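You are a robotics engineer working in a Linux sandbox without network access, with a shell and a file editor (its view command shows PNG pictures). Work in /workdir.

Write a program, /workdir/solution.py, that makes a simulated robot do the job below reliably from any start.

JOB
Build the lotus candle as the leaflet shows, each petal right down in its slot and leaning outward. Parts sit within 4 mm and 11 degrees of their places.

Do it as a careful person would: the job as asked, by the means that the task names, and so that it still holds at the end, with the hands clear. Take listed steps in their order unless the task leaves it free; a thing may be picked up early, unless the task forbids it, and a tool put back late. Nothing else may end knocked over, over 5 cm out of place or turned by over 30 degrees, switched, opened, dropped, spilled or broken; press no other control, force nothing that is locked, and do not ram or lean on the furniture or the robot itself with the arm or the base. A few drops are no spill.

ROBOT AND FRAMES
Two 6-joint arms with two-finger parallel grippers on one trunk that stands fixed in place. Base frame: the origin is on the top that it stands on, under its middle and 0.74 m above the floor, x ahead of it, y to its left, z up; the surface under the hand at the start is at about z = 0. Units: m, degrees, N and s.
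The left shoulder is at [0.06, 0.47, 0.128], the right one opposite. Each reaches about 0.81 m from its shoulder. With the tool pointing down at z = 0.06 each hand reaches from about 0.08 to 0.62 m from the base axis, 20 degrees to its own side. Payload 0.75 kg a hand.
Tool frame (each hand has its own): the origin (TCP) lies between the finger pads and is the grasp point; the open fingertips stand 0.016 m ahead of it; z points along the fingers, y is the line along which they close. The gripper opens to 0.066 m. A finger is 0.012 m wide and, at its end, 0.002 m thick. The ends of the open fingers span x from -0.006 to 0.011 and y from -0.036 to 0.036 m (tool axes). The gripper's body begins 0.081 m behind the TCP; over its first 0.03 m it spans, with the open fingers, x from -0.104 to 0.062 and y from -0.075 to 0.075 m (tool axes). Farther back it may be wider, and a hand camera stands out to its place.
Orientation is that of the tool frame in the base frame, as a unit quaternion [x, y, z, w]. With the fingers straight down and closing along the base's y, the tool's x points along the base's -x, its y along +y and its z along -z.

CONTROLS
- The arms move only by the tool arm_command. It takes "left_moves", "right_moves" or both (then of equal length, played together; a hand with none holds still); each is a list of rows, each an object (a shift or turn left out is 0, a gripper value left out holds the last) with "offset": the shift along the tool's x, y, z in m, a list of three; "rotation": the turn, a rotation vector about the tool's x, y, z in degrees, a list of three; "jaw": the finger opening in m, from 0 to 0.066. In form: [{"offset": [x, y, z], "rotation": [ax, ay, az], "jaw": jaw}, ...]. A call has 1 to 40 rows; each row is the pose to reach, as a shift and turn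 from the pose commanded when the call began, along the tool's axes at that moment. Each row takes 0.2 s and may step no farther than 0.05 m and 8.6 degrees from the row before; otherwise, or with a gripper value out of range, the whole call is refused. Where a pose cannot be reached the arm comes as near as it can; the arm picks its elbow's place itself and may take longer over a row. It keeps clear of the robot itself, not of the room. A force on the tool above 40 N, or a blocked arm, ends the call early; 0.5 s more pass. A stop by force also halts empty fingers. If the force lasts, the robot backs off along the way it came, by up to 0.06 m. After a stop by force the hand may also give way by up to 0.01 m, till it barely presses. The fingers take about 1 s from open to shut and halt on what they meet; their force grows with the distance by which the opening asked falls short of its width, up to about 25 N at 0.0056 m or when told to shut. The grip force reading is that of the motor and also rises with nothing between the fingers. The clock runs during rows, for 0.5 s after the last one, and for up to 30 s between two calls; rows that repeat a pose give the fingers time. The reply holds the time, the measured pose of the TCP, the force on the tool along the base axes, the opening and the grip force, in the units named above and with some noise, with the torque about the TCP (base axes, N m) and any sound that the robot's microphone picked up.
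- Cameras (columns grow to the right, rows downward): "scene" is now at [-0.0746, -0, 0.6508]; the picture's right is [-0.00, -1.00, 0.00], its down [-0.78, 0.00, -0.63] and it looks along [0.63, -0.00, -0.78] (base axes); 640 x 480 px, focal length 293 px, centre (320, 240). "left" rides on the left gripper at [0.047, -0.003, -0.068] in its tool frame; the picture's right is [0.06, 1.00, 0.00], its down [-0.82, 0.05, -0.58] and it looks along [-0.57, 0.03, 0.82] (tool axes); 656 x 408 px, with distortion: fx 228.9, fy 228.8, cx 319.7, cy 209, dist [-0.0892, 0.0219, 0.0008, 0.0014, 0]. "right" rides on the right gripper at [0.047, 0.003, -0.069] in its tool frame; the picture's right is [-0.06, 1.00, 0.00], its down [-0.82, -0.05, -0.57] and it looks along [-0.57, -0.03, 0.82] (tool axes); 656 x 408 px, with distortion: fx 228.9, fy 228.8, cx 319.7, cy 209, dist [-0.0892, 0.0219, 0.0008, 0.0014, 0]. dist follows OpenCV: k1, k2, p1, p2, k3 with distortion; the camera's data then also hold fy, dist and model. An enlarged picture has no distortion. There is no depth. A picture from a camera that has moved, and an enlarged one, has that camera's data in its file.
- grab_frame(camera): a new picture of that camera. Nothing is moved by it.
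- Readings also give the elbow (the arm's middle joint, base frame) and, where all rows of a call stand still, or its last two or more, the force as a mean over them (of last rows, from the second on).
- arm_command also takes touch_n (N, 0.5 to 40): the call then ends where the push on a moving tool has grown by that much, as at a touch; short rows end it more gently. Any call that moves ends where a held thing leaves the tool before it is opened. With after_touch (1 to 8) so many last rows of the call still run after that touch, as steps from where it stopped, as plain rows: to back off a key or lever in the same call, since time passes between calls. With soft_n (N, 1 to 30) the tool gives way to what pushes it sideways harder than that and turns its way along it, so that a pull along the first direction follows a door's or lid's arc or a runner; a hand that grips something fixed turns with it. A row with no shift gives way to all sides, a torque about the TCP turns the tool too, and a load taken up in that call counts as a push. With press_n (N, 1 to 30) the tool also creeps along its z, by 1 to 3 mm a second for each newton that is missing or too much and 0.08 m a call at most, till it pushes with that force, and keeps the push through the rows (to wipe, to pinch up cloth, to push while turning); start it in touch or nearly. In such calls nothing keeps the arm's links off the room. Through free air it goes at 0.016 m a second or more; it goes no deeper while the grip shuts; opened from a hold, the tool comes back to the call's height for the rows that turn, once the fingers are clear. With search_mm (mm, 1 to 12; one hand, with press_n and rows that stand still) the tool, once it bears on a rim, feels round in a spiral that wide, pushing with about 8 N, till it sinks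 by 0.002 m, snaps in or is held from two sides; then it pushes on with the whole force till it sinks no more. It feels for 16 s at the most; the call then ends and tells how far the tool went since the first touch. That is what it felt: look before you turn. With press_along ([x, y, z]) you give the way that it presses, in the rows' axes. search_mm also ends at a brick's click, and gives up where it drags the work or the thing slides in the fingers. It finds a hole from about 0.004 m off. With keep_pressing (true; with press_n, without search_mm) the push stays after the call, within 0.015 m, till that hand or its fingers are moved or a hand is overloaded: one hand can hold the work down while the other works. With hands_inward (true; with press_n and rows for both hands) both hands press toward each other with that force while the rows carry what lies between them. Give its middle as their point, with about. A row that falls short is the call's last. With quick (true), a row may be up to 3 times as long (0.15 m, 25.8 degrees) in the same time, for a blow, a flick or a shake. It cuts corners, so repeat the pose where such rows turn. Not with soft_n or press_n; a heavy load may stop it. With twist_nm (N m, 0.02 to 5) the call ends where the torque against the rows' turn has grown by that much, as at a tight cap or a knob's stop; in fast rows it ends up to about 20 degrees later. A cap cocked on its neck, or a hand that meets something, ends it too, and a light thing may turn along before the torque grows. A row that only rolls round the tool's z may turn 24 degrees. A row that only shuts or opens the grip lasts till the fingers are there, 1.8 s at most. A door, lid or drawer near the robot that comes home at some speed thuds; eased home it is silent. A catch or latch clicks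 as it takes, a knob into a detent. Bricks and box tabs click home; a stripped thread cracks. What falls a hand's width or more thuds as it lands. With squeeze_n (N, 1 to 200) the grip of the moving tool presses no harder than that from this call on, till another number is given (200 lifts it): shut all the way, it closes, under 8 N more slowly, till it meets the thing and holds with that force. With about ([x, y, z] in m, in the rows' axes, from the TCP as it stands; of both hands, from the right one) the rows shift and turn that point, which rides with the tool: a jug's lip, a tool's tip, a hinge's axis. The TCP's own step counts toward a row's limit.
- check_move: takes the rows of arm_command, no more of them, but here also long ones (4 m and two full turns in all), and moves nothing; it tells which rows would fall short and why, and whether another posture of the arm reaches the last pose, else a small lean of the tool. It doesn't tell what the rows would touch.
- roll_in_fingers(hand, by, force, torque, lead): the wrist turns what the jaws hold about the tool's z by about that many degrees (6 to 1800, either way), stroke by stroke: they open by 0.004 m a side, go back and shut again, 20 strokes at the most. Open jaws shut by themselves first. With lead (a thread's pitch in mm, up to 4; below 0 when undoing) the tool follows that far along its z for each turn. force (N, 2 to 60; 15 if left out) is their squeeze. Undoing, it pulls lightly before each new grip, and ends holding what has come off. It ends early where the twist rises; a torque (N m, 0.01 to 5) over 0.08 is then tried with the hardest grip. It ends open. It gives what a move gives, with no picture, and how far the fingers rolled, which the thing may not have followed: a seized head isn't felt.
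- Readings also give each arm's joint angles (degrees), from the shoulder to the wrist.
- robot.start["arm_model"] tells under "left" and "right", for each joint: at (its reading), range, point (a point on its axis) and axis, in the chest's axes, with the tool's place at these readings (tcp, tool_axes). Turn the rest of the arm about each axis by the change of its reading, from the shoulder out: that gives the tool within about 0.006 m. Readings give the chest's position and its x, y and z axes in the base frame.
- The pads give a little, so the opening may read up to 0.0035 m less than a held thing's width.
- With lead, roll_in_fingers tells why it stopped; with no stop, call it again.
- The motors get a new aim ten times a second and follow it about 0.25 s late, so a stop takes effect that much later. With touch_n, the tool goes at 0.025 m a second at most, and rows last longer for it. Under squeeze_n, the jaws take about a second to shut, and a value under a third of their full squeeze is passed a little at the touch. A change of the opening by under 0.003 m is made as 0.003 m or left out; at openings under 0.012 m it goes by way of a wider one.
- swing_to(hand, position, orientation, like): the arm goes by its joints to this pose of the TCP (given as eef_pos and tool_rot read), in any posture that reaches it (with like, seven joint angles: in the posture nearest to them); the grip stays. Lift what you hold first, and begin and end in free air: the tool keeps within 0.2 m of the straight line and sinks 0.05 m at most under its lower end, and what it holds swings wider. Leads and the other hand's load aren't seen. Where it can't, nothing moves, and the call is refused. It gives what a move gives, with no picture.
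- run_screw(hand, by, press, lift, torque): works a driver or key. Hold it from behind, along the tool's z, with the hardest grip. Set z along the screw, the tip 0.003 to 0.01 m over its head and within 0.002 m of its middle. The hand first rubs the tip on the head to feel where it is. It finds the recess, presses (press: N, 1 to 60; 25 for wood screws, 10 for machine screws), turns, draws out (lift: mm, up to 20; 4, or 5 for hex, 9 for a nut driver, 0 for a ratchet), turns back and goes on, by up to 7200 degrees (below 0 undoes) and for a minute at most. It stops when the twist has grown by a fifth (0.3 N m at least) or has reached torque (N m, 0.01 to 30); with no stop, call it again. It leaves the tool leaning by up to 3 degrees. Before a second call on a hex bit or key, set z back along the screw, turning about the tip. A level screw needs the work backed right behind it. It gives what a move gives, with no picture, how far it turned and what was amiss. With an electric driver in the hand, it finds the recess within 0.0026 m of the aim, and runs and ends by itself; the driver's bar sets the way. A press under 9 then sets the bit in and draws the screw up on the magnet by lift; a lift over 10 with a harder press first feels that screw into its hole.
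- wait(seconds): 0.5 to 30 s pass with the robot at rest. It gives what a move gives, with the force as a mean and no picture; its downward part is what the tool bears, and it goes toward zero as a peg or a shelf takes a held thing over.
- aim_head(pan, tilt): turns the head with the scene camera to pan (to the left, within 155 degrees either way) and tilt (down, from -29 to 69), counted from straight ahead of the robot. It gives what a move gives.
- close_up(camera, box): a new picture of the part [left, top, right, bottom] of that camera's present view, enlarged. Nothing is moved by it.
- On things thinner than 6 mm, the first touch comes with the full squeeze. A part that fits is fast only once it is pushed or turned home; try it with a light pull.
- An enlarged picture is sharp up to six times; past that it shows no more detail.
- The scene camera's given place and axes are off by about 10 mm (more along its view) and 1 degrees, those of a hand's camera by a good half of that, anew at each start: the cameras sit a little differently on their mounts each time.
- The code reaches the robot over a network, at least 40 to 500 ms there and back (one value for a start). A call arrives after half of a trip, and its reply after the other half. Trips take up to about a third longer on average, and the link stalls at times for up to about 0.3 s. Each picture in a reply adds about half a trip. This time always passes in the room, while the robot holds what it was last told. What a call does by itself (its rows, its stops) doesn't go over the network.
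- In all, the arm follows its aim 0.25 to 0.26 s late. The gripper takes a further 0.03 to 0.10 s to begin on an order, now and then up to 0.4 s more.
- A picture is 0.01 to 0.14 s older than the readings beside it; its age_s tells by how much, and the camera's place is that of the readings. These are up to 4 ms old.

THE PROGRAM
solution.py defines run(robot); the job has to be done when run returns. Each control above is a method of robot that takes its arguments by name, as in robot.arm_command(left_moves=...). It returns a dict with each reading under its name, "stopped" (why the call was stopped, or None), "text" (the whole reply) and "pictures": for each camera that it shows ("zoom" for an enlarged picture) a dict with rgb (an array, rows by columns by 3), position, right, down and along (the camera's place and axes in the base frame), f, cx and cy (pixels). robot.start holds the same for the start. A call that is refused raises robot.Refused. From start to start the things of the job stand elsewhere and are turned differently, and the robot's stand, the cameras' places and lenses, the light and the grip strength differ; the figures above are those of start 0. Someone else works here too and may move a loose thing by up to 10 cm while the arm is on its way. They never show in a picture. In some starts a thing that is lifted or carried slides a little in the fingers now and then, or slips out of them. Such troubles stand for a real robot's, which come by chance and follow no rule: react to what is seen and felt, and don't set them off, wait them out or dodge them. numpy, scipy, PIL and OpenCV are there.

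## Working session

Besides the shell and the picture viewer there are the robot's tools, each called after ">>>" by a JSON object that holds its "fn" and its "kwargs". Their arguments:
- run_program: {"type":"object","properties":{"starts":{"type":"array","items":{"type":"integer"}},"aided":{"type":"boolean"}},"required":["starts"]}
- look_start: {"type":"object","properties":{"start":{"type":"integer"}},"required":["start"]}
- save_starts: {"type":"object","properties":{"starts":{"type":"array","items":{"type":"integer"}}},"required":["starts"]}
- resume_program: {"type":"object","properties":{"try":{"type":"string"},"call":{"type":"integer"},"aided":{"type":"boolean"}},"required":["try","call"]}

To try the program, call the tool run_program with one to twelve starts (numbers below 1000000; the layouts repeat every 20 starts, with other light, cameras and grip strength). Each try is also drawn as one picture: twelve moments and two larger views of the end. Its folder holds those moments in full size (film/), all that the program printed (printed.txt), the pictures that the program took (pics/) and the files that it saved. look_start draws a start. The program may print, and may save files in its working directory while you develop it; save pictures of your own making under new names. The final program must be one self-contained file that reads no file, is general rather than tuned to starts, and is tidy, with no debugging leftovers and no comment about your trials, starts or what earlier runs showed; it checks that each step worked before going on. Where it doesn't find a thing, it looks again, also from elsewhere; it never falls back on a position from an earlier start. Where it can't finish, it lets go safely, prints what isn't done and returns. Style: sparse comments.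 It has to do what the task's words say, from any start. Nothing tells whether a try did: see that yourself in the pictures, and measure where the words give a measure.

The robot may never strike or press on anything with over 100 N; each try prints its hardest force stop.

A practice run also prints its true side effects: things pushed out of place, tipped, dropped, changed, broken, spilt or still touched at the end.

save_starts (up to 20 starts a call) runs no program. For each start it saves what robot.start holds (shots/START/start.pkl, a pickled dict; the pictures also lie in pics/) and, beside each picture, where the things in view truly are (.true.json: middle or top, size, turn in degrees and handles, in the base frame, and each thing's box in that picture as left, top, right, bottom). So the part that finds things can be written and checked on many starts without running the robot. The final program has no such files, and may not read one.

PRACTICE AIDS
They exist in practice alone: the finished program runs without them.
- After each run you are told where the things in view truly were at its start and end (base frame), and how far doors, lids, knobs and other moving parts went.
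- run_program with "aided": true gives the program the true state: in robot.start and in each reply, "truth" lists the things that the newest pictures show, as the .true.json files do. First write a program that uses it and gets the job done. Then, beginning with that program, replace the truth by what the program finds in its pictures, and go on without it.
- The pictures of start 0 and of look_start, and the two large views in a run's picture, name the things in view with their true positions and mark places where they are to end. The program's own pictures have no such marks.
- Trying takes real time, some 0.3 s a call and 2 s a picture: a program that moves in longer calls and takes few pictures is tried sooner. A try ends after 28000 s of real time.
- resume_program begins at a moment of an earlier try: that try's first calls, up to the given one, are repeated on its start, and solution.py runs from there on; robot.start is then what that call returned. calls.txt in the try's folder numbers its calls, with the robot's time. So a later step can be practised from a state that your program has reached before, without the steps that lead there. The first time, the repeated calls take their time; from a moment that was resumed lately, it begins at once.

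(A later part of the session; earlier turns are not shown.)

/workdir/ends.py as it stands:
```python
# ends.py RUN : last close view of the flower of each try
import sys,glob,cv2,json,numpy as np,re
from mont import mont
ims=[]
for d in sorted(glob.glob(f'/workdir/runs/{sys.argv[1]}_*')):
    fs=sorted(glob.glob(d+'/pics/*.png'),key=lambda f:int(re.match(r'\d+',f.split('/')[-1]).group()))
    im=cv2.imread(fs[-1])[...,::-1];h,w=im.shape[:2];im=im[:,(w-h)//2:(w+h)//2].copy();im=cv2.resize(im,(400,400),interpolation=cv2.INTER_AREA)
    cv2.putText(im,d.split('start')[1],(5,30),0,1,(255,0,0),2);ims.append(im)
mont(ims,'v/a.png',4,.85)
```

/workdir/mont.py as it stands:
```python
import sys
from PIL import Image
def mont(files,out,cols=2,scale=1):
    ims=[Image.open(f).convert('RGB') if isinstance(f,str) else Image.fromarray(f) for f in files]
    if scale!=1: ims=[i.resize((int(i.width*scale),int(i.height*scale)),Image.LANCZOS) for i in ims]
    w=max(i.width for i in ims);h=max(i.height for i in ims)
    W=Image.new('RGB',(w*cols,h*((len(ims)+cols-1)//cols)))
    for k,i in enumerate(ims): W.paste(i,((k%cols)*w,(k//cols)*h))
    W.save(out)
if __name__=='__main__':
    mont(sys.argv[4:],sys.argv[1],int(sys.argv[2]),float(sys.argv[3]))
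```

>>> {"fn": "run_program", "kwargs": {"starts": [100,101,102,103,104,105,106,107,108,109]}}

```text
start 100: the program ran to its end; ended at 926 s after 498 calls; force stops 0; side effects: none; picture: runs/036_start100/film.png
truly, at the start (base frame, m): lotus base middle [0.342, 0.015, 0.026], turned -94.0 degrees; lotus petal middle [0.224, 0.357, 0.035], turned -99.0 degrees; lotus petal middle [0.212, 0.288, 0.035], turned -99.0 degrees; lotus petal middle [0.201, 0.219, 0.035], turned -99.0 degrees; lotus petal middle [0.321, 0.399, 0.002], turned 84.0 degrees; lotus petal middle [0.281, 0.277, 0.035], turned -99.0 degrees; lotus petal middle [0.27, 0.208, 0.035], turned -99.0 degrees; lotus petal middle [0.497, 0.228, 0.002], turned 56.0 degrees; lotus petal middle [0.342, 0.214, 0.035], turned -99.0 degrees; lotus petal middle [0.188, -0.28, 0.039], turned -57.0 degrees; lotus petal middle [0.226, -0.339, 0.039], turned -57.0 degrees; lotus petal middle [0.264, -0.398, 0.039], turned -57.0 degrees; lotus petal middle [0.247, -0.242, 0.039], turned -57.0 degrees; lotus petal middle [0.285, -0.301, 0.039], turned -57.0 degrees; lotus petal middle [0.323, -0.36, 0.039], turned -57.0 degrees; lotus petal middle [0.295, -0.201, 0.038], turned -57.0 degrees
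truly, at the end (base frame, m): lotus base middle [0.342, 0.015, 0.026], turned -94.0 degrees; lotus petal middle [0.257, -0.013, 0.04], turned 108.0 degrees; lotus petal middle [0.37, -0.07, 0.04], turned -162.0 degrees; lotus petal middle [0.314, 0.1, 0.04], turned 18.0 degrees; lotus petal middle [0.301, -0.065, 0.04], turned 153.0 degrees; lotus petal middle [0.383, 0.095, 0.04], turned -27.0 degrees; lotus petal middle [0.262, 0.056, 0.04], turned 63.0 degrees; lotus petal middle [0.422, -0.025, 0.04], turned -117.0 degrees; lotus petal middle [0.427, 0.043, 0.04], turned -72.0 degrees; lotus petal middle [0.376, 0.064, 0.057], turned -34.0 degrees; lotus petal middle [0.308, -0.034, 0.057], turned 146.0 degrees; lotus petal middle [0.316, 0.07, 0.057], turned 26.0 degrees; lotus petal middle [0.282, 0.02, 0.057], turned 86.0 degrees; lotus petal middle [0.368, -0.039, 0.057], turned -154.0 degrees; lotus petal middle [0.402, 0.011, 0.057], turned -94.0 degrees; lotus petal middle [0.364, -0.01, 0.069], turned -139.0 degrees
The blue petal is seated (1 of 19).
The blue petal is seated (2 of 19).
The blue petal is seated (3 of 19).
The blue petal is seated (4 of 19).
The blue petal is seated (5 of 19).
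The blue petal is seated (6 of 19).
The blue petal is seated (7 of 19).
The blue petal is seated (8 of 19).
The pink petal is seated (9 of 19).
The pink petal is seated (10 of 19).
The pink petal is seated (11 of 19).
The pink petal is seated (12 of 19).
The pink petal is seated (13 of 19).
The pink petal is seated (14 of 19).
The white petal is seated (15 of 19).
The white petal is seated (16 of 19).
The white petal is seated (17 of 19).
The white petal is seated (18 of 19).
The candle is seated (19 of 19).
The lotus candle is built.

start 101: the program ran to its end; ended at 918 s after 529 calls; force stops 0; side effects: none; picture: runs/036_start101/film.png
truly, at the start (base frame, m): lotus base middle [0.286, 0.048, 0.026], turned -81.0 degrees; lotus petal middle [0.233, 0.366, 0.035], turned -90.0 degrees; lotus petal middle [0.233, 0.296, 0.035], turned -90.0 degrees; lotus petal middle [0.232, 0.226, 0.035], turned -90.0 degrees; lotus petal middle [0.288, 0.437, 0.002], turned 177.0 degrees; lotus petal middle [0.303, 0.296, 0.035], turned -90.0 degrees; lotus petal middle [0.302, 0.226, 0.035], turned -90.0 degrees; lotus petal middle [0.463, 0.396, 0.002], turned -161.0 degrees; lotus petal middle [0.372, 0.243, 0.035], turned -90.0 degrees; lotus petal middle [0.138, -0.207, 0.039], turned -71.0 degrees; lotus petal middle [0.16, -0.274, 0.039], turned -71.0 degrees; lotus petal middle [0.183, -0.34, 0.039], turned -71.0 degrees; lotus petal middle [0.204, -0.185, 0.039], turned -71.0 degrees; lotus petal middle [0.227, -0.251, 0.039], turned -71.0 degrees; lotus petal middle [0.249, -0.317, 0.039], turned -71.0 degrees; lotus petal middle [0.261, -0.156, 0.038], turned -71.0 degrees
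truly, at the end (base frame, m): lotus base middle [0.286, 0.048, 0.026], turned -81.0 degrees; lotus petal middle [0.307, 0.135, 0.04], turned -13.0 degrees; lotus petal middle [0.21, 0.001, 0.04], turned 122.0 degrees; lotus petal middle [0.334, -0.028, 0.04], turned -148.0 degrees; lotus petal middle [0.266, -0.039, 0.04], turned 167.0 degrees; lotus petal middle [0.239, 0.124, 0.04], turned 32.0 degrees; lotus petal middle [0.199, 0.069, 0.04], turned 77.0 degrees; lotus petal middle [0.373, 0.028, 0.04], turned -103.0 degrees; lotus petal middle [0.362, 0.095, 0.04], turned -58.0 degrees; lotus petal middle [0.227, 0.039, 0.057], turned 99.0 degrees; lotus petal middle [0.308, 0.104, 0.057], turned -21.0 degrees; lotus petal middle [0.325, 0.002, 0.057], turned -141.0 degrees; lotus petal middle [0.265, -0.008, 0.057], turned 159.0 degrees; lotus petal middle [0.345, 0.058, 0.057], turned -81.0 degrees; lotus petal middle [0.248, 0.094, 0.057], turned 39.0 degrees; lotus petal middle [0.267, 0.021, 0.069], turned 144.0 degrees
The blue petal is seated (1 of 19).
The blue petal is seated (2 of 19).
The blue petal is seated (3 of 19).
The blue petal is seated (4 of 19).
The blue petal is seated (5 of 19).
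The blue petal is seated (6 of 19).
The blue petal is seated (7 of 19).
The blue petal is seated (8 of 19).
The pink petal is seated (9 of 19).
The pink petal is seated (10 of 19).
The pink petal is seated (11 of 19).
The pink petal is seated (12 of 19).
The pink petal is seated (13 of 19).
The pink petal is seated (14 of 19).
The white petal is seated (15 of 19).
The white petal is seated (16 of 19).
The white petal is seated (17 of 19).
The white petal is seated (18 of 19).
The candle is seated (19 of 19).
The lotus candle is built.

start 102: the program ran to its end; ended at 1272 s after 541 calls; force stops 0; side effects: none; picture: runs/036_start102/film.png
truly, at the start (base frame, m): lotus base middle [0.311, -0.083, 0.026], turned -95.0 degrees; lotus petal middle [0.253, 0.236, 0.035], turned -89.0 degrees; lotus petal middle [0.254, 0.166, 0.035], turned -89.0 degrees; lotus petal middle [0.255, 0.096, 0.035], turned -89.0 degrees; lotus petal middle [0.349, 0.36, 0.002], turned -65.0 degrees; lotus petal middle [0.324, 0.167, 0.035], turned -89.0 degrees; lotus petal middle [0.325, 0.097, 0.035], turned -89.0 degrees; lotus petal middle [0.443, 0.228, 0.002], turned -3.0 degrees; lotus petal middle [0.394, 0.116, 0.035], turned -89.0 degrees; lotus petal middle [0.286, -0.265, 0.039], turned -86.0 degrees; lotus petal middle [0.29, -0.335, 0.039], turned -86.0 degrees; lotus petal middle [0.157, -0.344, 0.002], turned -111.0 degrees; lotus petal middle [0.356, -0.26, 0.039], turned -86.0 degrees; lotus petal middle [0.36, -0.33, 0.039], turned -86.0 degrees; lotus petal middle [0.364, -0.4, 0.039], turned -86.0 degrees; lotus petal middle [0.418, -0.248, 0.038], turned -86.0 degrees
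truly, at the end (base frame, m): lotus base middle [0.311, -0.083, 0.026], turned -95.0 degrees; lotus petal middle [0.352, -0.003, 0.04], turned -27.0 degrees; lotus petal middle [0.27, -0.163, 0.04], turned 153.0 degrees; lotus petal middle [0.397, -0.056, 0.04], turned -72.0 degrees; lotus petal middle [0.339, -0.168, 0.04], turned -162.0 degrees; lotus petal middle [0.231, -0.043, 0.04], turned 63.0 degrees; lotus petal middle [0.226, -0.11, 0.04], turned 108.0 degrees; lotus petal middle [0.391, -0.124, 0.04], turned -117.0 degrees; lotus petal middle [0.284, 0.002, 0.04], turned 18.0 degrees; lotus petal middle [0.251, -0.078, 0.057], turned 85.0 degrees; lotus petal middle [0.337, -0.137, 0.057], turned -155.0 degrees; lotus petal middle [0.285, -0.029, 0.057], turned 25.0 degrees; lotus petal middle [0.345, -0.034, 0.057], turned -35.0 degrees; lotus petal middle [0.371, -0.088, 0.057], turned -95.0 degrees; lotus petal middle [0.277, -0.132, 0.057], turned 145.0 degrees; lotus petal middle [0.29, -0.058, 0.069], turned 40.0 degrees
The blue petal is seated (1 of 19).
The blue petal is seated (2 of 19).
The blue petal is seated (3 of 19).
The blue petal is seated (4 of 19).
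The blue petal is seated (5 of 19).
The blue petal is seated (6 of 19).
The blue petal is seated (7 of 19).
The blue petal is seated (8 of 19).
The pink petal is seated (9 of 19).
The pink petal is seated (10 of 19).
The pink petal is seated (11 of 19).
The pink petal is seated (12 of 19).
The pink petal is seated (13 of 19).
Trouble: the right arm fell short
The pink petal is seated (14 of 19).
The white petal is seated (15 of 19).
The white petal is seated (16 of 19).
The white petal is seated (17 of 19).
The white petal is seated (18 of 19).
The candle is seated (19 of 19).
The lotus candle is built.

start 103: the program ran to its end; ended at 1138 s after 513 calls; force stops 0; side effects: none; picture: runs/036_start103/film.png
truly, at the start (base frame, m): lotus base middle [0.287, -0.074, 0.026], turned -88.0 degrees; lotus petal middle [0.231, 0.26, 0.035], turned -86.0 degrees; lotus petal middle [0.236, 0.191, 0.035], turned -86.0 degrees; lotus petal middle [0.241, 0.121, 0.035], turned -86.0 degrees; lotus petal middle [0.132, 0.338, 0.002], turned -32.0 degrees; lotus petal middle [0.306, 0.196, 0.035], turned -86.0 degrees; lotus petal middle [0.311, 0.126, 0.035], turned -86.0 degrees; lotus petal middle [0.277, 0.429, 0.002], turned 41.0 degrees; lotus petal middle [0.38, 0.148, 0.035], turned -86.0 degrees; lotus petal middle [0.215, -0.245, 0.021], turned -91.0 degrees; lotus petal middle [0.239, -0.319, 0.039], turned -90.0 degrees; lotus petal middle [0.239, -0.389, 0.039], turned -90.0 degrees; lotus petal middle [0.31, -0.249, 0.039], turned -90.0 degrees; lotus petal middle [0.309, -0.319, 0.039], turned -90.0 degrees; lotus petal middle [0.309, -0.389, 0.039], turned -90.0 degrees; lotus petal middle [0.373, -0.241, 0.038], turned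 -90.0 degrees
truly, at the end (base frame, m): lotus base middle [0.287, -0.074, 0.026], turned -88.0 degrees; lotus petal middle [0.249, 0.008, 0.04], turned 25.0 degrees; lotus petal middle [0.317, 0.01, 0.04], turned -20.0 degrees; lotus petal middle [0.324, -0.155, 0.04], turned -155.0 degrees; lotus petal middle [0.371, -0.105, 0.04], turned -110.0 degrees; lotus petal middle [0.368, -0.037, 0.04], turned -65.0 degrees; lotus petal middle [0.202, -0.044, 0.04], turned 70.0 degrees; lotus petal middle [0.256, -0.158, 0.04], turned 160.0 degrees; lotus petal middle [0.205, -0.111, 0.04], turned 115.0 degrees; lotus petal middle [0.259, -0.127, 0.057], turned 152.0 degrees; lotus petal middle [0.314, -0.02, 0.057], turned -28.0 degrees; lotus petal middle [0.227, -0.076, 0.057], turned 92.0 degrees; lotus petal middle [0.254, -0.023, 0.057], turned 32.0 degrees; lotus petal middle [0.347, -0.071, 0.057], turned -88.0 degrees; lotus petal middle [0.319, -0.124, 0.057], turned -148.0 degrees; lotus petal middle [0.309, -0.05, 0.069], turned -43.0 degrees
The blue petal is seated (1 of 19).
The blue petal is seated (2 of 19).
The blue petal is seated (3 of 19).
The blue petal is seated (4 of 19).
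The blue petal is seated (5 of 19).
The blue petal is seated (6 of 19).
The blue petal is seated (7 of 19).
The blue petal is seated (8 of 19).
The pink petal is seated (9 of 19).
The pink petal is seated (10 of 19).
The pink petal is seated (11 of 19).
The pink petal is seated (12 of 19).
The pink petal is seated (13 of 19).
The pink petal is seated (14 of 19).
The white petal is seated (15 of 19).
The white petal is seated (16 of 19).
The white petal is seated (17 of 19).
The white petal is seated (18 of 19).
The candle is seated (19 of 19).
The lotus candle is built.

start 104: the program ran to its end; ended at 880 s after 499 calls; force stops 0; side effects: none; picture: runs/036_start104/film.png
truly, at the start (base frame, m): lotus base middle [0.333, 0.007, 0.026], turned -95.0 degrees; lotus petal middle [0.27, 0.327, 0.035], turned -92.0 degrees; lotus petal middle [0.267, 0.257, 0.035], turned -92.0 degrees; lotus petal middle [0.264, 0.187, 0.035], turned -92.0 degrees; lotus petal middle [0.382, 0.392, 0.002], turned -165.0 degrees; lotus petal middle [0.337, 0.254, 0.035], turned -92.0 degrees; lotus petal middle [0.334, 0.184, 0.035], turned -92.0 degrees; lotus petal middle [0.552, 0.226, 0.004], turned 179.0 degrees; lotus petal middle [0.405, 0.199, 0.035], turned -92.0 degrees; lotus petal middle [0.151, -0.239, 0.039], turned -71.0 degrees; lotus petal middle [0.174, -0.305, 0.039], turned -71.0 degrees; lotus petal middle [0.196, -0.372, 0.039], turned -71.0 degrees; lotus petal middle [0.218, -0.216, 0.039], turned -71.0 degrees; lotus petal middle [0.24, -0.283, 0.039], turned -71.0 degrees; lotus petal middle [0.262, -0.349, 0.039], turned -71.0 degrees; lotus petal middle [0.275, -0.188, 0.038], turned -71.0 degrees
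truly, at the end (base frame, m): lotus base middle [0.333, 0.007, 0.026], turned -95.0 degrees; lotus petal middle [0.248, -0.02, 0.04], turned 107.0 degrees; lotus petal middle [0.419, 0.034, 0.04], turned -73.0 degrees; lotus petal middle [0.307, 0.093, 0.04], turned 17.0 degrees; lotus petal middle [0.413, -0.034, 0.04], turned -118.0 degrees; lotus petal middle [0.375, 0.087, 0.04], turned -28.0 degrees; lotus petal middle [0.254, 0.049, 0.04], turned 62.0 degrees; lotus petal middle [0.292, -0.072, 0.04], turned 152.0 degrees; lotus petal middle [0.36, -0.078, 0.04], turned -163.0 degrees; lotus petal middle [0.367, 0.057, 0.057], turned -35.0 degrees; lotus petal middle [0.359, -0.047, 0.057], turned -155.0 degrees; lotus petal middle [0.274, 0.013, 0.057], turned 85.0 degrees; lotus petal middle [0.393, 0.002, 0.057], turned -95.0 degrees; lotus petal middle [0.298, -0.041, 0.057], turned 145.0 degrees; lotus petal middle [0.308, 0.062, 0.057], turned 25.0 degrees; lotus petal middle [0.358, 0.029, 0.069], turned -50.0 degrees
The blue petal is seated (1 of 19).
The blue petal is seated (2 of 19).
The blue petal is seated (3 of 19).
The blue petal is seated (4 of 19).
The blue petal is seated (5 of 19).
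The blue petal is seated (6 of 19).
The blue petal is seated (7 of 19).
The blue petal is seated (8 of 19).
The pink petal is seated (9 of 19).
The pink petal is seated (10 of 19).
The pink petal is seated (11 of 19).
The pink petal is seated (12 of 19).
The pink petal is seated (13 of 19).
The pink petal is seated (14 of 19).
The white petal is seated (15 of 19).
The white petal is seated (16 of 19).
The white petal is seated (17 of 19).
The white petal is seated (18 of 19).
The candle is seated (19 of 19).
The lotus candle is built.

start 105: the program ran to its end; ended at 993 s after 495 calls; force stops 0; side effects: none; picture: runs/036_start105/film.png
truly, at the start (base frame, m): lotus base middle [0.345, -0.021, 0.026], turned -95.0 degrees; lotus petal middle [0.288, 0.326, 0.035], turned -90.0 degrees; lotus petal middle [0.224, 0.263, 0.002], turned -19.0 degrees; lotus petal middle [0.287, 0.186, 0.035], turned -90.0 degrees; lotus petal middle [0.358, 0.326, 0.035], turned -90.0 degrees; lotus petal middle [0.357, 0.256, 0.035], turned -90.0 degrees; lotus petal middle [0.357, 0.186, 0.035], turned -90.0 degrees; lotus petal middle [0.369, 0.447, 0.002], turned -62.0 degrees; lotus petal middle [0.427, 0.203, 0.035], turned -90.0 degrees; lotus petal middle [0.247, -0.214, 0.039], turned -92.0 degrees; lotus petal middle [0.245, -0.284, 0.039], turned -92.0 degrees; lotus petal middle [0.243, -0.354, 0.039], turned -92.0 degrees; lotus petal middle [0.317, -0.216, 0.039], turned -92.0 degrees; lotus petal middle [0.315, -0.286, 0.039], turned -92.0 degrees; lotus petal middle [0.313, -0.356, 0.039], turned -92.0 degrees; lotus petal middle [0.381, -0.21, 0.038], turned -92.0 degrees
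truly, at the end (base frame, m): lotus base middle [0.345, -0.021, 0.026], turned -95.0 degrees; lotus petal middle [0.43, 0.006, 0.04], turned -72.0 degrees; lotus petal middle [0.424, -0.062, 0.04], turned -117.0 degrees; lotus petal middle [0.265, 0.019, 0.04], turned 63.0 degrees; lotus petal middle [0.386, 0.059, 0.04], turned -27.0 degrees; lotus petal middle [0.26, -0.049, 0.04], turned 108.0 degrees; lotus petal middle [0.373, -0.106, 0.04], turned -162.0 degrees; lotus petal middle [0.304, -0.101, 0.04], turned 153.0 degrees; lotus petal middle [0.317, 0.064, 0.04], turned 18.0 degrees; lotus petal middle [0.285, -0.016, 0.057], turned 85.0 degrees; lotus petal middle [0.37, -0.075, 0.057], turned -155.0 degrees; lotus petal middle [0.405, -0.025, 0.057], turned -95.0 degrees; lotus petal middle [0.378, 0.029, 0.057], turned -35.0 degrees; lotus petal middle [0.319, 0.033, 0.057], turned 25.0 degrees; lotus petal middle [0.311, -0.071, 0.057], turned 145.0 degrees; lotus petal middle [0.324, 0.005, 0.069], turned 40.0 degrees
The blue petal is seated (1 of 19).
The blue petal is seated (2 of 19).
The blue petal is seated (3 of 19).
The blue petal is seated (4 of 19).
The blue petal is seated (5 of 19).
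The blue petal is seated (6 of 19).
The blue petal is seated (7 of 19).
The blue petal is seated (8 of 19).
The pink petal is seated (9 of 19).
The pink petal is seated (10 of 19).
The pink petal is seated (11 of 19).
The pink petal is seated (12 of 19).
The pink petal is seated (13 of 19).
The pink petal is seated (14 of 19).
The white petal is seated (15 of 19).
The white petal is seated (16 of 19).
The white petal is seated (17 of 19).
The white petal is seated (18 of 19).
The candle is seated (19 of 19).
The lotus candle is built.

start 106: the program ran to its end; ended at 905 s after 453 calls; force stops 0; side effects: none; picture: runs/036_start106/film.png
truly, at the start (base frame, m): lotus base middle [0.347, 0.004, 0.026], turned -92.0 degrees; lotus petal middle [0.232, 0.36, 0.035], turned -109.0 degrees; lotus petal middle [0.209, 0.294, 0.035], turned -109.0 degrees; lotus petal middle [0.187, 0.228, 0.035], turned -109.0 degrees; lotus petal middle [0.298, 0.338, 0.035], turned -109.0 degrees; lotus petal middle [0.276, 0.272, 0.035], turned -109.0 degrees; lotus petal middle [0.253, 0.205, 0.035], turned -109.0 degrees; lotus petal middle [0.466, 0.361, 0.002], turned 115.0 degrees; lotus petal middle [0.325, 0.199, 0.035], turned -109.0 degrees; lotus petal middle [0.272, -0.198, 0.039], turned -100.0 degrees; lotus petal middle [0.233, -0.262, 0.021], turned -92.0 degrees; lotus petal middle [0.248, -0.336, 0.039], turned -100.0 degrees; lotus petal middle [0.341, -0.211, 0.039], turned -100.0 degrees; lotus petal middle [0.329, -0.279, 0.039], turned -100.0 degrees; lotus petal middle [0.317, -0.348, 0.039], turned -100.0 degrees; lotus petal middle [0.405, -0.213, 0.038], turned -100.0 degrees
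truly, at the end (base frame, m): lotus base middle [0.347, 0.004, 0.026], turned -92.0 degrees; lotus petal middle [0.263, -0.028, 0.04], turned 111.0 degrees; lotus petal middle [0.378, -0.08, 0.04], turned -159.0 degrees; lotus petal middle [0.43, 0.035, 0.04], turned -69.0 degrees; lotus petal middle [0.309, -0.078, 0.04], turned 156.0 degrees; lotus petal middle [0.383, 0.085, 0.04], turned -24.0 degrees; lotus petal middle [0.315, 0.087, 0.04], turned 21.0 degrees; lotus petal middle [0.428, -0.033, 0.04], turned -114.0 degrees; lotus petal middle [0.265, 0.04, 0.04], turned 66.0 degrees; lotus petal middle [0.407, 0.002, 0.057], turned -92.0 degrees; lotus petal middle [0.318, 0.056, 0.057], turned 28.0 degrees; lotus petal middle [0.375, -0.049, 0.057], turned -152.0 degrees; lotus petal middle [0.287, 0.006, 0.057], turned 88.0 degrees; lotus petal middle [0.379, 0.054, 0.057], turned -32.0 degrees; lotus petal middle [0.315, -0.047, 0.057], turned 148.0 degrees; lotus petal middle [0.324, 0.028, 0.069], turned 43.0 degrees
The blue petal is seated (1 of 19).
The blue petal is seated (2 of 19).
The blue petal is seated (3 of 19).
The blue petal is seated (4 of 19).
The blue petal is seated (5 of 19).
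The blue petal is seated (6 of 19).
The blue petal is seated (7 of 19).
The blue petal is seated (8 of 19).
The pink petal is seated (9 of 19).
The pink petal is seated (10 of 19).
The pink petal is seated (11 of 19).
The pink petal is seated (12 of 19).
The pink petal is seated (13 of 19).
The pink petal is seated (14 of 19).
The white petal is seated (15 of 19).
The white petal is seated (16 of 19).
The white petal is seated (17 of 19).
The white petal is seated (18 of 19).
The candle is seated (19 of 19).
The lotus candle is built.

start 107: the program ran to its end; ended at 905 s after 509 calls; force stops 0; side effects: none; picture: runs/036_start107/film.png
truly, at the start (base frame, m): lotus base middle [0.297, -0.04, 0.026], turned -90.0 degrees; lotus petal middle [0.111, 0.271, 0.035], turned -75.0 degrees; lotus petal middle [0.129, 0.204, 0.035], turned -75.0 degrees; lotus petal middle [0.148, 0.136, 0.035], turned -75.0 degrees; lotus petal middle [0.178, 0.29, 0.035], turned -75.0 degrees; lotus petal middle [0.197, 0.222, 0.035], turned -75.0 degrees; lotus petal middle [0.215, 0.155, 0.035], turned -75.0 degrees; lotus petal middle [0.535, 0.241, 0.002], turned -72.0 degrees; lotus petal middle [0.278, 0.19, 0.035], turned -75.0 degrees; lotus petal middle [0.164, -0.236, 0.002], turned -152.0 degrees; lotus petal middle [0.232, -0.337, 0.039], turned -83.0 degrees; lotus petal middle [0.241, -0.406, 0.039], turned -83.0 degrees; lotus petal middle [0.293, -0.259, 0.039], turned -83.0 degrees; lotus petal middle [0.302, -0.328, 0.039], turned -83.0 degrees; lotus petal middle [0.31, -0.398, 0.039], turned -83.0 degrees; lotus petal middle [0.355, -0.242, 0.038], turned -83.0 degrees
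truly, at the end (base frame, m): lotus base middle [0.297, -0.04, 0.026], turned -90.0 degrees; lotus petal middle [0.332, -0.123, 0.04], turned -157.0 degrees; lotus petal middle [0.379, -0.005, 0.04], turned -67.0 degrees; lotus petal middle [0.38, -0.074, 0.04], turned -112.0 degrees; lotus petal middle [0.331, 0.042, 0.04], turned -22.0 degrees; lotus petal middle [0.262, 0.042, 0.04], turned 23.0 degrees; lotus petal middle [0.214, -0.007, 0.04], turned 68.0 degrees; lotus petal middle [0.263, -0.123, 0.04], turned 158.0 degrees; lotus petal middle [0.214, -0.075, 0.04], turned 113.0 degrees; lotus petal middle [0.267, -0.093, 0.057], turned 150.0 degrees; lotus petal middle [0.326, 0.012, 0.057], turned -30.0 degrees; lotus petal middle [0.266, 0.011, 0.057], turned 30.0 degrees; lotus petal middle [0.237, -0.04, 0.057], turned 90.0 degrees; lotus petal middle [0.327, -0.092, 0.057], turned -150.0 degrees; lotus petal middle [0.357, -0.04, 0.057], turned -90.0 degrees; lotus petal middle [0.273, -0.017, 0.069], turned 45.0 degrees
The blue petal is seated (1 of 19).
The blue petal is seated (2 of 19).
The blue petal is seated (3 of 19).
The blue petal is seated (4 of 19).
The blue petal is seated (5 of 19).
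The blue petal is seated (6 of 19).
The blue petal is seated (7 of 19).
The blue petal is seated (8 of 19).
The pink petal is seated (9 of 19).
The pink petal is seated (10 of 19).
The pink petal is seated (11 of 19).
The pink petal is seated (12 of 19).
The pink petal is seated (13 of 19).
The pink petal is seated (14 of 19).
The white petal is seated (15 of 19).
The white petal is seated (16 of 19).
The white petal is seated (17 of 19).
The white petal is seated (18 of 19).
The candle is seated (19 of 19).
The lotus candle is built.

start 108: the program ran to its end; ended at 1085 s after 515 calls; force stops 0; side effects: none; picture: runs/036_start108/film.png
truly, at the start (base frame, m): lotus base middle [0.287, 0.015, 0.026], turned -89.0 degrees; lotus petal middle [0.241, 0.356, 0.035], turned -83.0 degrees; lotus petal middle [0.249, 0.286, 0.035], turned -83.0 degrees; lotus petal middle [0.257, 0.217, 0.035], turned -83.0 degrees; lotus petal middle [0.305, 0.399, 0.019], turned -132.0 degrees; lotus petal middle [0.319, 0.294, 0.035], turned -83.0 degrees; lotus petal middle [0.327, 0.225, 0.035], turned -83.0 degrees; lotus petal middle [0.476, 0.278, 0.002], turned -174.0 degrees; lotus petal middle [0.394, 0.25, 0.035], turned -83.0 degrees; lotus petal middle [0.232, -0.194, 0.039], turned -106.0 degrees; lotus petal middle [0.214, -0.261, 0.039], turned -106.0 degrees; lotus petal middle [0.195, -0.329, 0.039], turned -106.0 degrees; lotus petal middle [0.3, -0.213, 0.039], turned -106.0 degrees; lotus petal middle [0.281, -0.28, 0.039], turned -106.0 degrees; lotus petal middle [0.262, -0.348, 0.039], turned -106.0 degrees; lotus petal middle [0.363, -0.221, 0.038], turned -106.0 degrees
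truly, at the end (base frame, m): lotus base middle [0.287, 0.015, 0.026], turned -89.0 degrees; lotus petal middle [0.205, -0.02, 0.04], turned 114.0 degrees; lotus petal middle [0.369, 0.051, 0.04], turned -66.0 degrees; lotus petal middle [0.251, 0.097, 0.04], turned 24.0 degrees; lotus petal middle [0.255, -0.068, 0.04], turned 159.0 degrees; lotus petal middle [0.323, -0.067, 0.04], turned -156.0 degrees; lotus petal middle [0.204, 0.048, 0.04], turned 69.0 degrees; lotus petal middle [0.371, -0.018, 0.04], turned -111.0 degrees; lotus petal middle [0.32, 0.098, 0.04], turned -21.0 degrees; lotus petal middle [0.227, 0.014, 0.057], turned 91.0 degrees; lotus petal middle [0.317, 0.067, 0.057], turned -29.0 degrees; lotus petal middle [0.258, -0.037, 0.057], turned 151.0 degrees; lotus petal middle [0.256, 0.067, 0.057], turned 31.0 degrees; lotus petal middle [0.319, -0.036, 0.057], turned -149.0 degrees; lotus petal middle [0.347, 0.017, 0.057], turned -89.0 degrees; lotus petal middle [0.31, 0.038, 0.07], turned -44.0 degrees
The blue petal is seated (1 of 19).
The blue petal is seated (2 of 19).
The blue petal is seated (3 of 19).
The blue petal is seated (4 of 19).
The blue petal is seated (5 of 19).
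The blue petal is seated (6 of 19).
The blue petal is seated (7 of 19).
The blue petal is seated (8 of 19).
The pink petal is seated (9 of 19).
The pink petal is seated (10 of 19).
The pink petal is seated (11 of 19).
The pink petal is seated (12 of 19).
The pink petal is seated (13 of 19).
The pink petal is seated (14 of 19).
The white petal is seated (15 of 19).
The white petal is seated (16 of 19).
The white petal is seated (17 of 19).
The white petal is seated (18 of 19).
The candle is seated (19 of 19).
The lotus candle is built.

start 109: the program ran to its end; ended at 1008 s after 479 calls; force stops 0; side effects: none; picture: runs/036_start109/film.png
truly, at the start (base frame, m): lotus base middle [0.335, -0.095, 0.026], turned -84.0 degrees; lotus petal middle [0.276, 0.23, 0.035], turned -90.0 degrees; lotus petal middle [0.276, 0.16, 0.035], turned -90.0 degrees; lotus petal middle [0.276, 0.09, 0.035], turned -90.0 degrees; lotus petal middle [0.255, 0.348, 0.002], turned 42.0 degrees; lotus petal middle [0.346, 0.16, 0.035], turned -90.0 degrees; lotus petal middle [0.346, 0.09, 0.035], turned -90.0 degrees; lotus petal middle [0.47, 0.311, 0.002], turned -172.0 degrees; lotus petal middle [0.416, 0.107, 0.035], turned -90.0 degrees; lotus petal middle [0.237, -0.308, 0.039], turned -92.0 degrees; lotus petal middle [0.235, -0.378, 0.039], turned -92.0 degrees; lotus petal middle [0.233, -0.448, 0.039], turned -92.0 degrees; lotus petal middle [0.307, -0.31, 0.039], turned -92.0 degrees; lotus petal middle [0.305, -0.38, 0.039], turned -92.0 degrees; lotus petal middle [0.303, -0.45, 0.039], turned -92.0 degrees; lotus petal middle [0.37, -0.303, 0.038], turned -92.0 degrees
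truly, at the end (base frame, m): lotus base middle [0.335, -0.095, 0.026], turned -84.0 degrees; lotus petal middle [0.293, -0.017, 0.04], turned 28.0 degrees; lotus petal middle [0.25, -0.07, 0.04], turned 73.0 degrees; lotus petal middle [0.414, -0.053, 0.04], turned -62.0 degrees; lotus petal middle [0.421, -0.121, 0.04], turned -107.0 degrees; lotus petal middle [0.361, -0.01, 0.04], turned -17.0 degrees; lotus petal middle [0.31, -0.181, 0.04], turned 163.0 degrees; lotus petal middle [0.378, -0.174, 0.04], turned -152.0 degrees; lotus petal middle [0.257, -0.138, 0.04], turned 118.0 degrees; lotus petal middle [0.36, -0.041, 0.057], turned -24.0 degrees; lotus petal middle [0.371, -0.144, 0.057], turned -144.0 degrees; lotus petal middle [0.395, -0.09, 0.057], turned -84.0 degrees; lotus petal middle [0.276, -0.101, 0.057], turned 96.0 degrees; lotus petal middle [0.311, -0.15, 0.057], turned 156.0 degrees; lotus petal middle [0.3, -0.047, 0.057], turned 36.0 degrees; lotus petal middle [0.356, -0.07, 0.069], turned -39.0 degrees
The blue petal is seated (1 of 19).
The blue petal is seated (2 of 19).
The blue petal is seated (3 of 19).
The blue petal is seated (4 of 19).
The blue petal is seated (5 of 19).
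The blue petal is seated (6 of 19).
The blue petal is seated (7 of 19).
The blue petal is seated (8 of 19).
The pink petal is seated (9 of 19).
The pink petal is seated (10 of 19).
The pink petal is seated (11 of 19).
The pink petal is seated (12 of 19).
The pink petal is seated (13 of 19).
The pink petal is seated (14 of 19).
The white petal is seated (15 of 19).
The white petal is seated (16 of 19).
The white petal is seated (17 of 19).
The white petal is seated (18 of 19).
The candle is seated (19 of 19).
The lotus candle is built.
```

```bash
cd /workdir && cp -r src src_036 && cp solution.py solution_036.py && python ends.py 036 && ls runs/036_start102/film
```

```text
00_0s.png
01_47s.png
02_79s.png
03_128s.png
04_208s.png
05_304s.png
06_387s.png
07_538s.png
08_675s.png
09_950s.png
10_1118s.png
11_1272s.png
```

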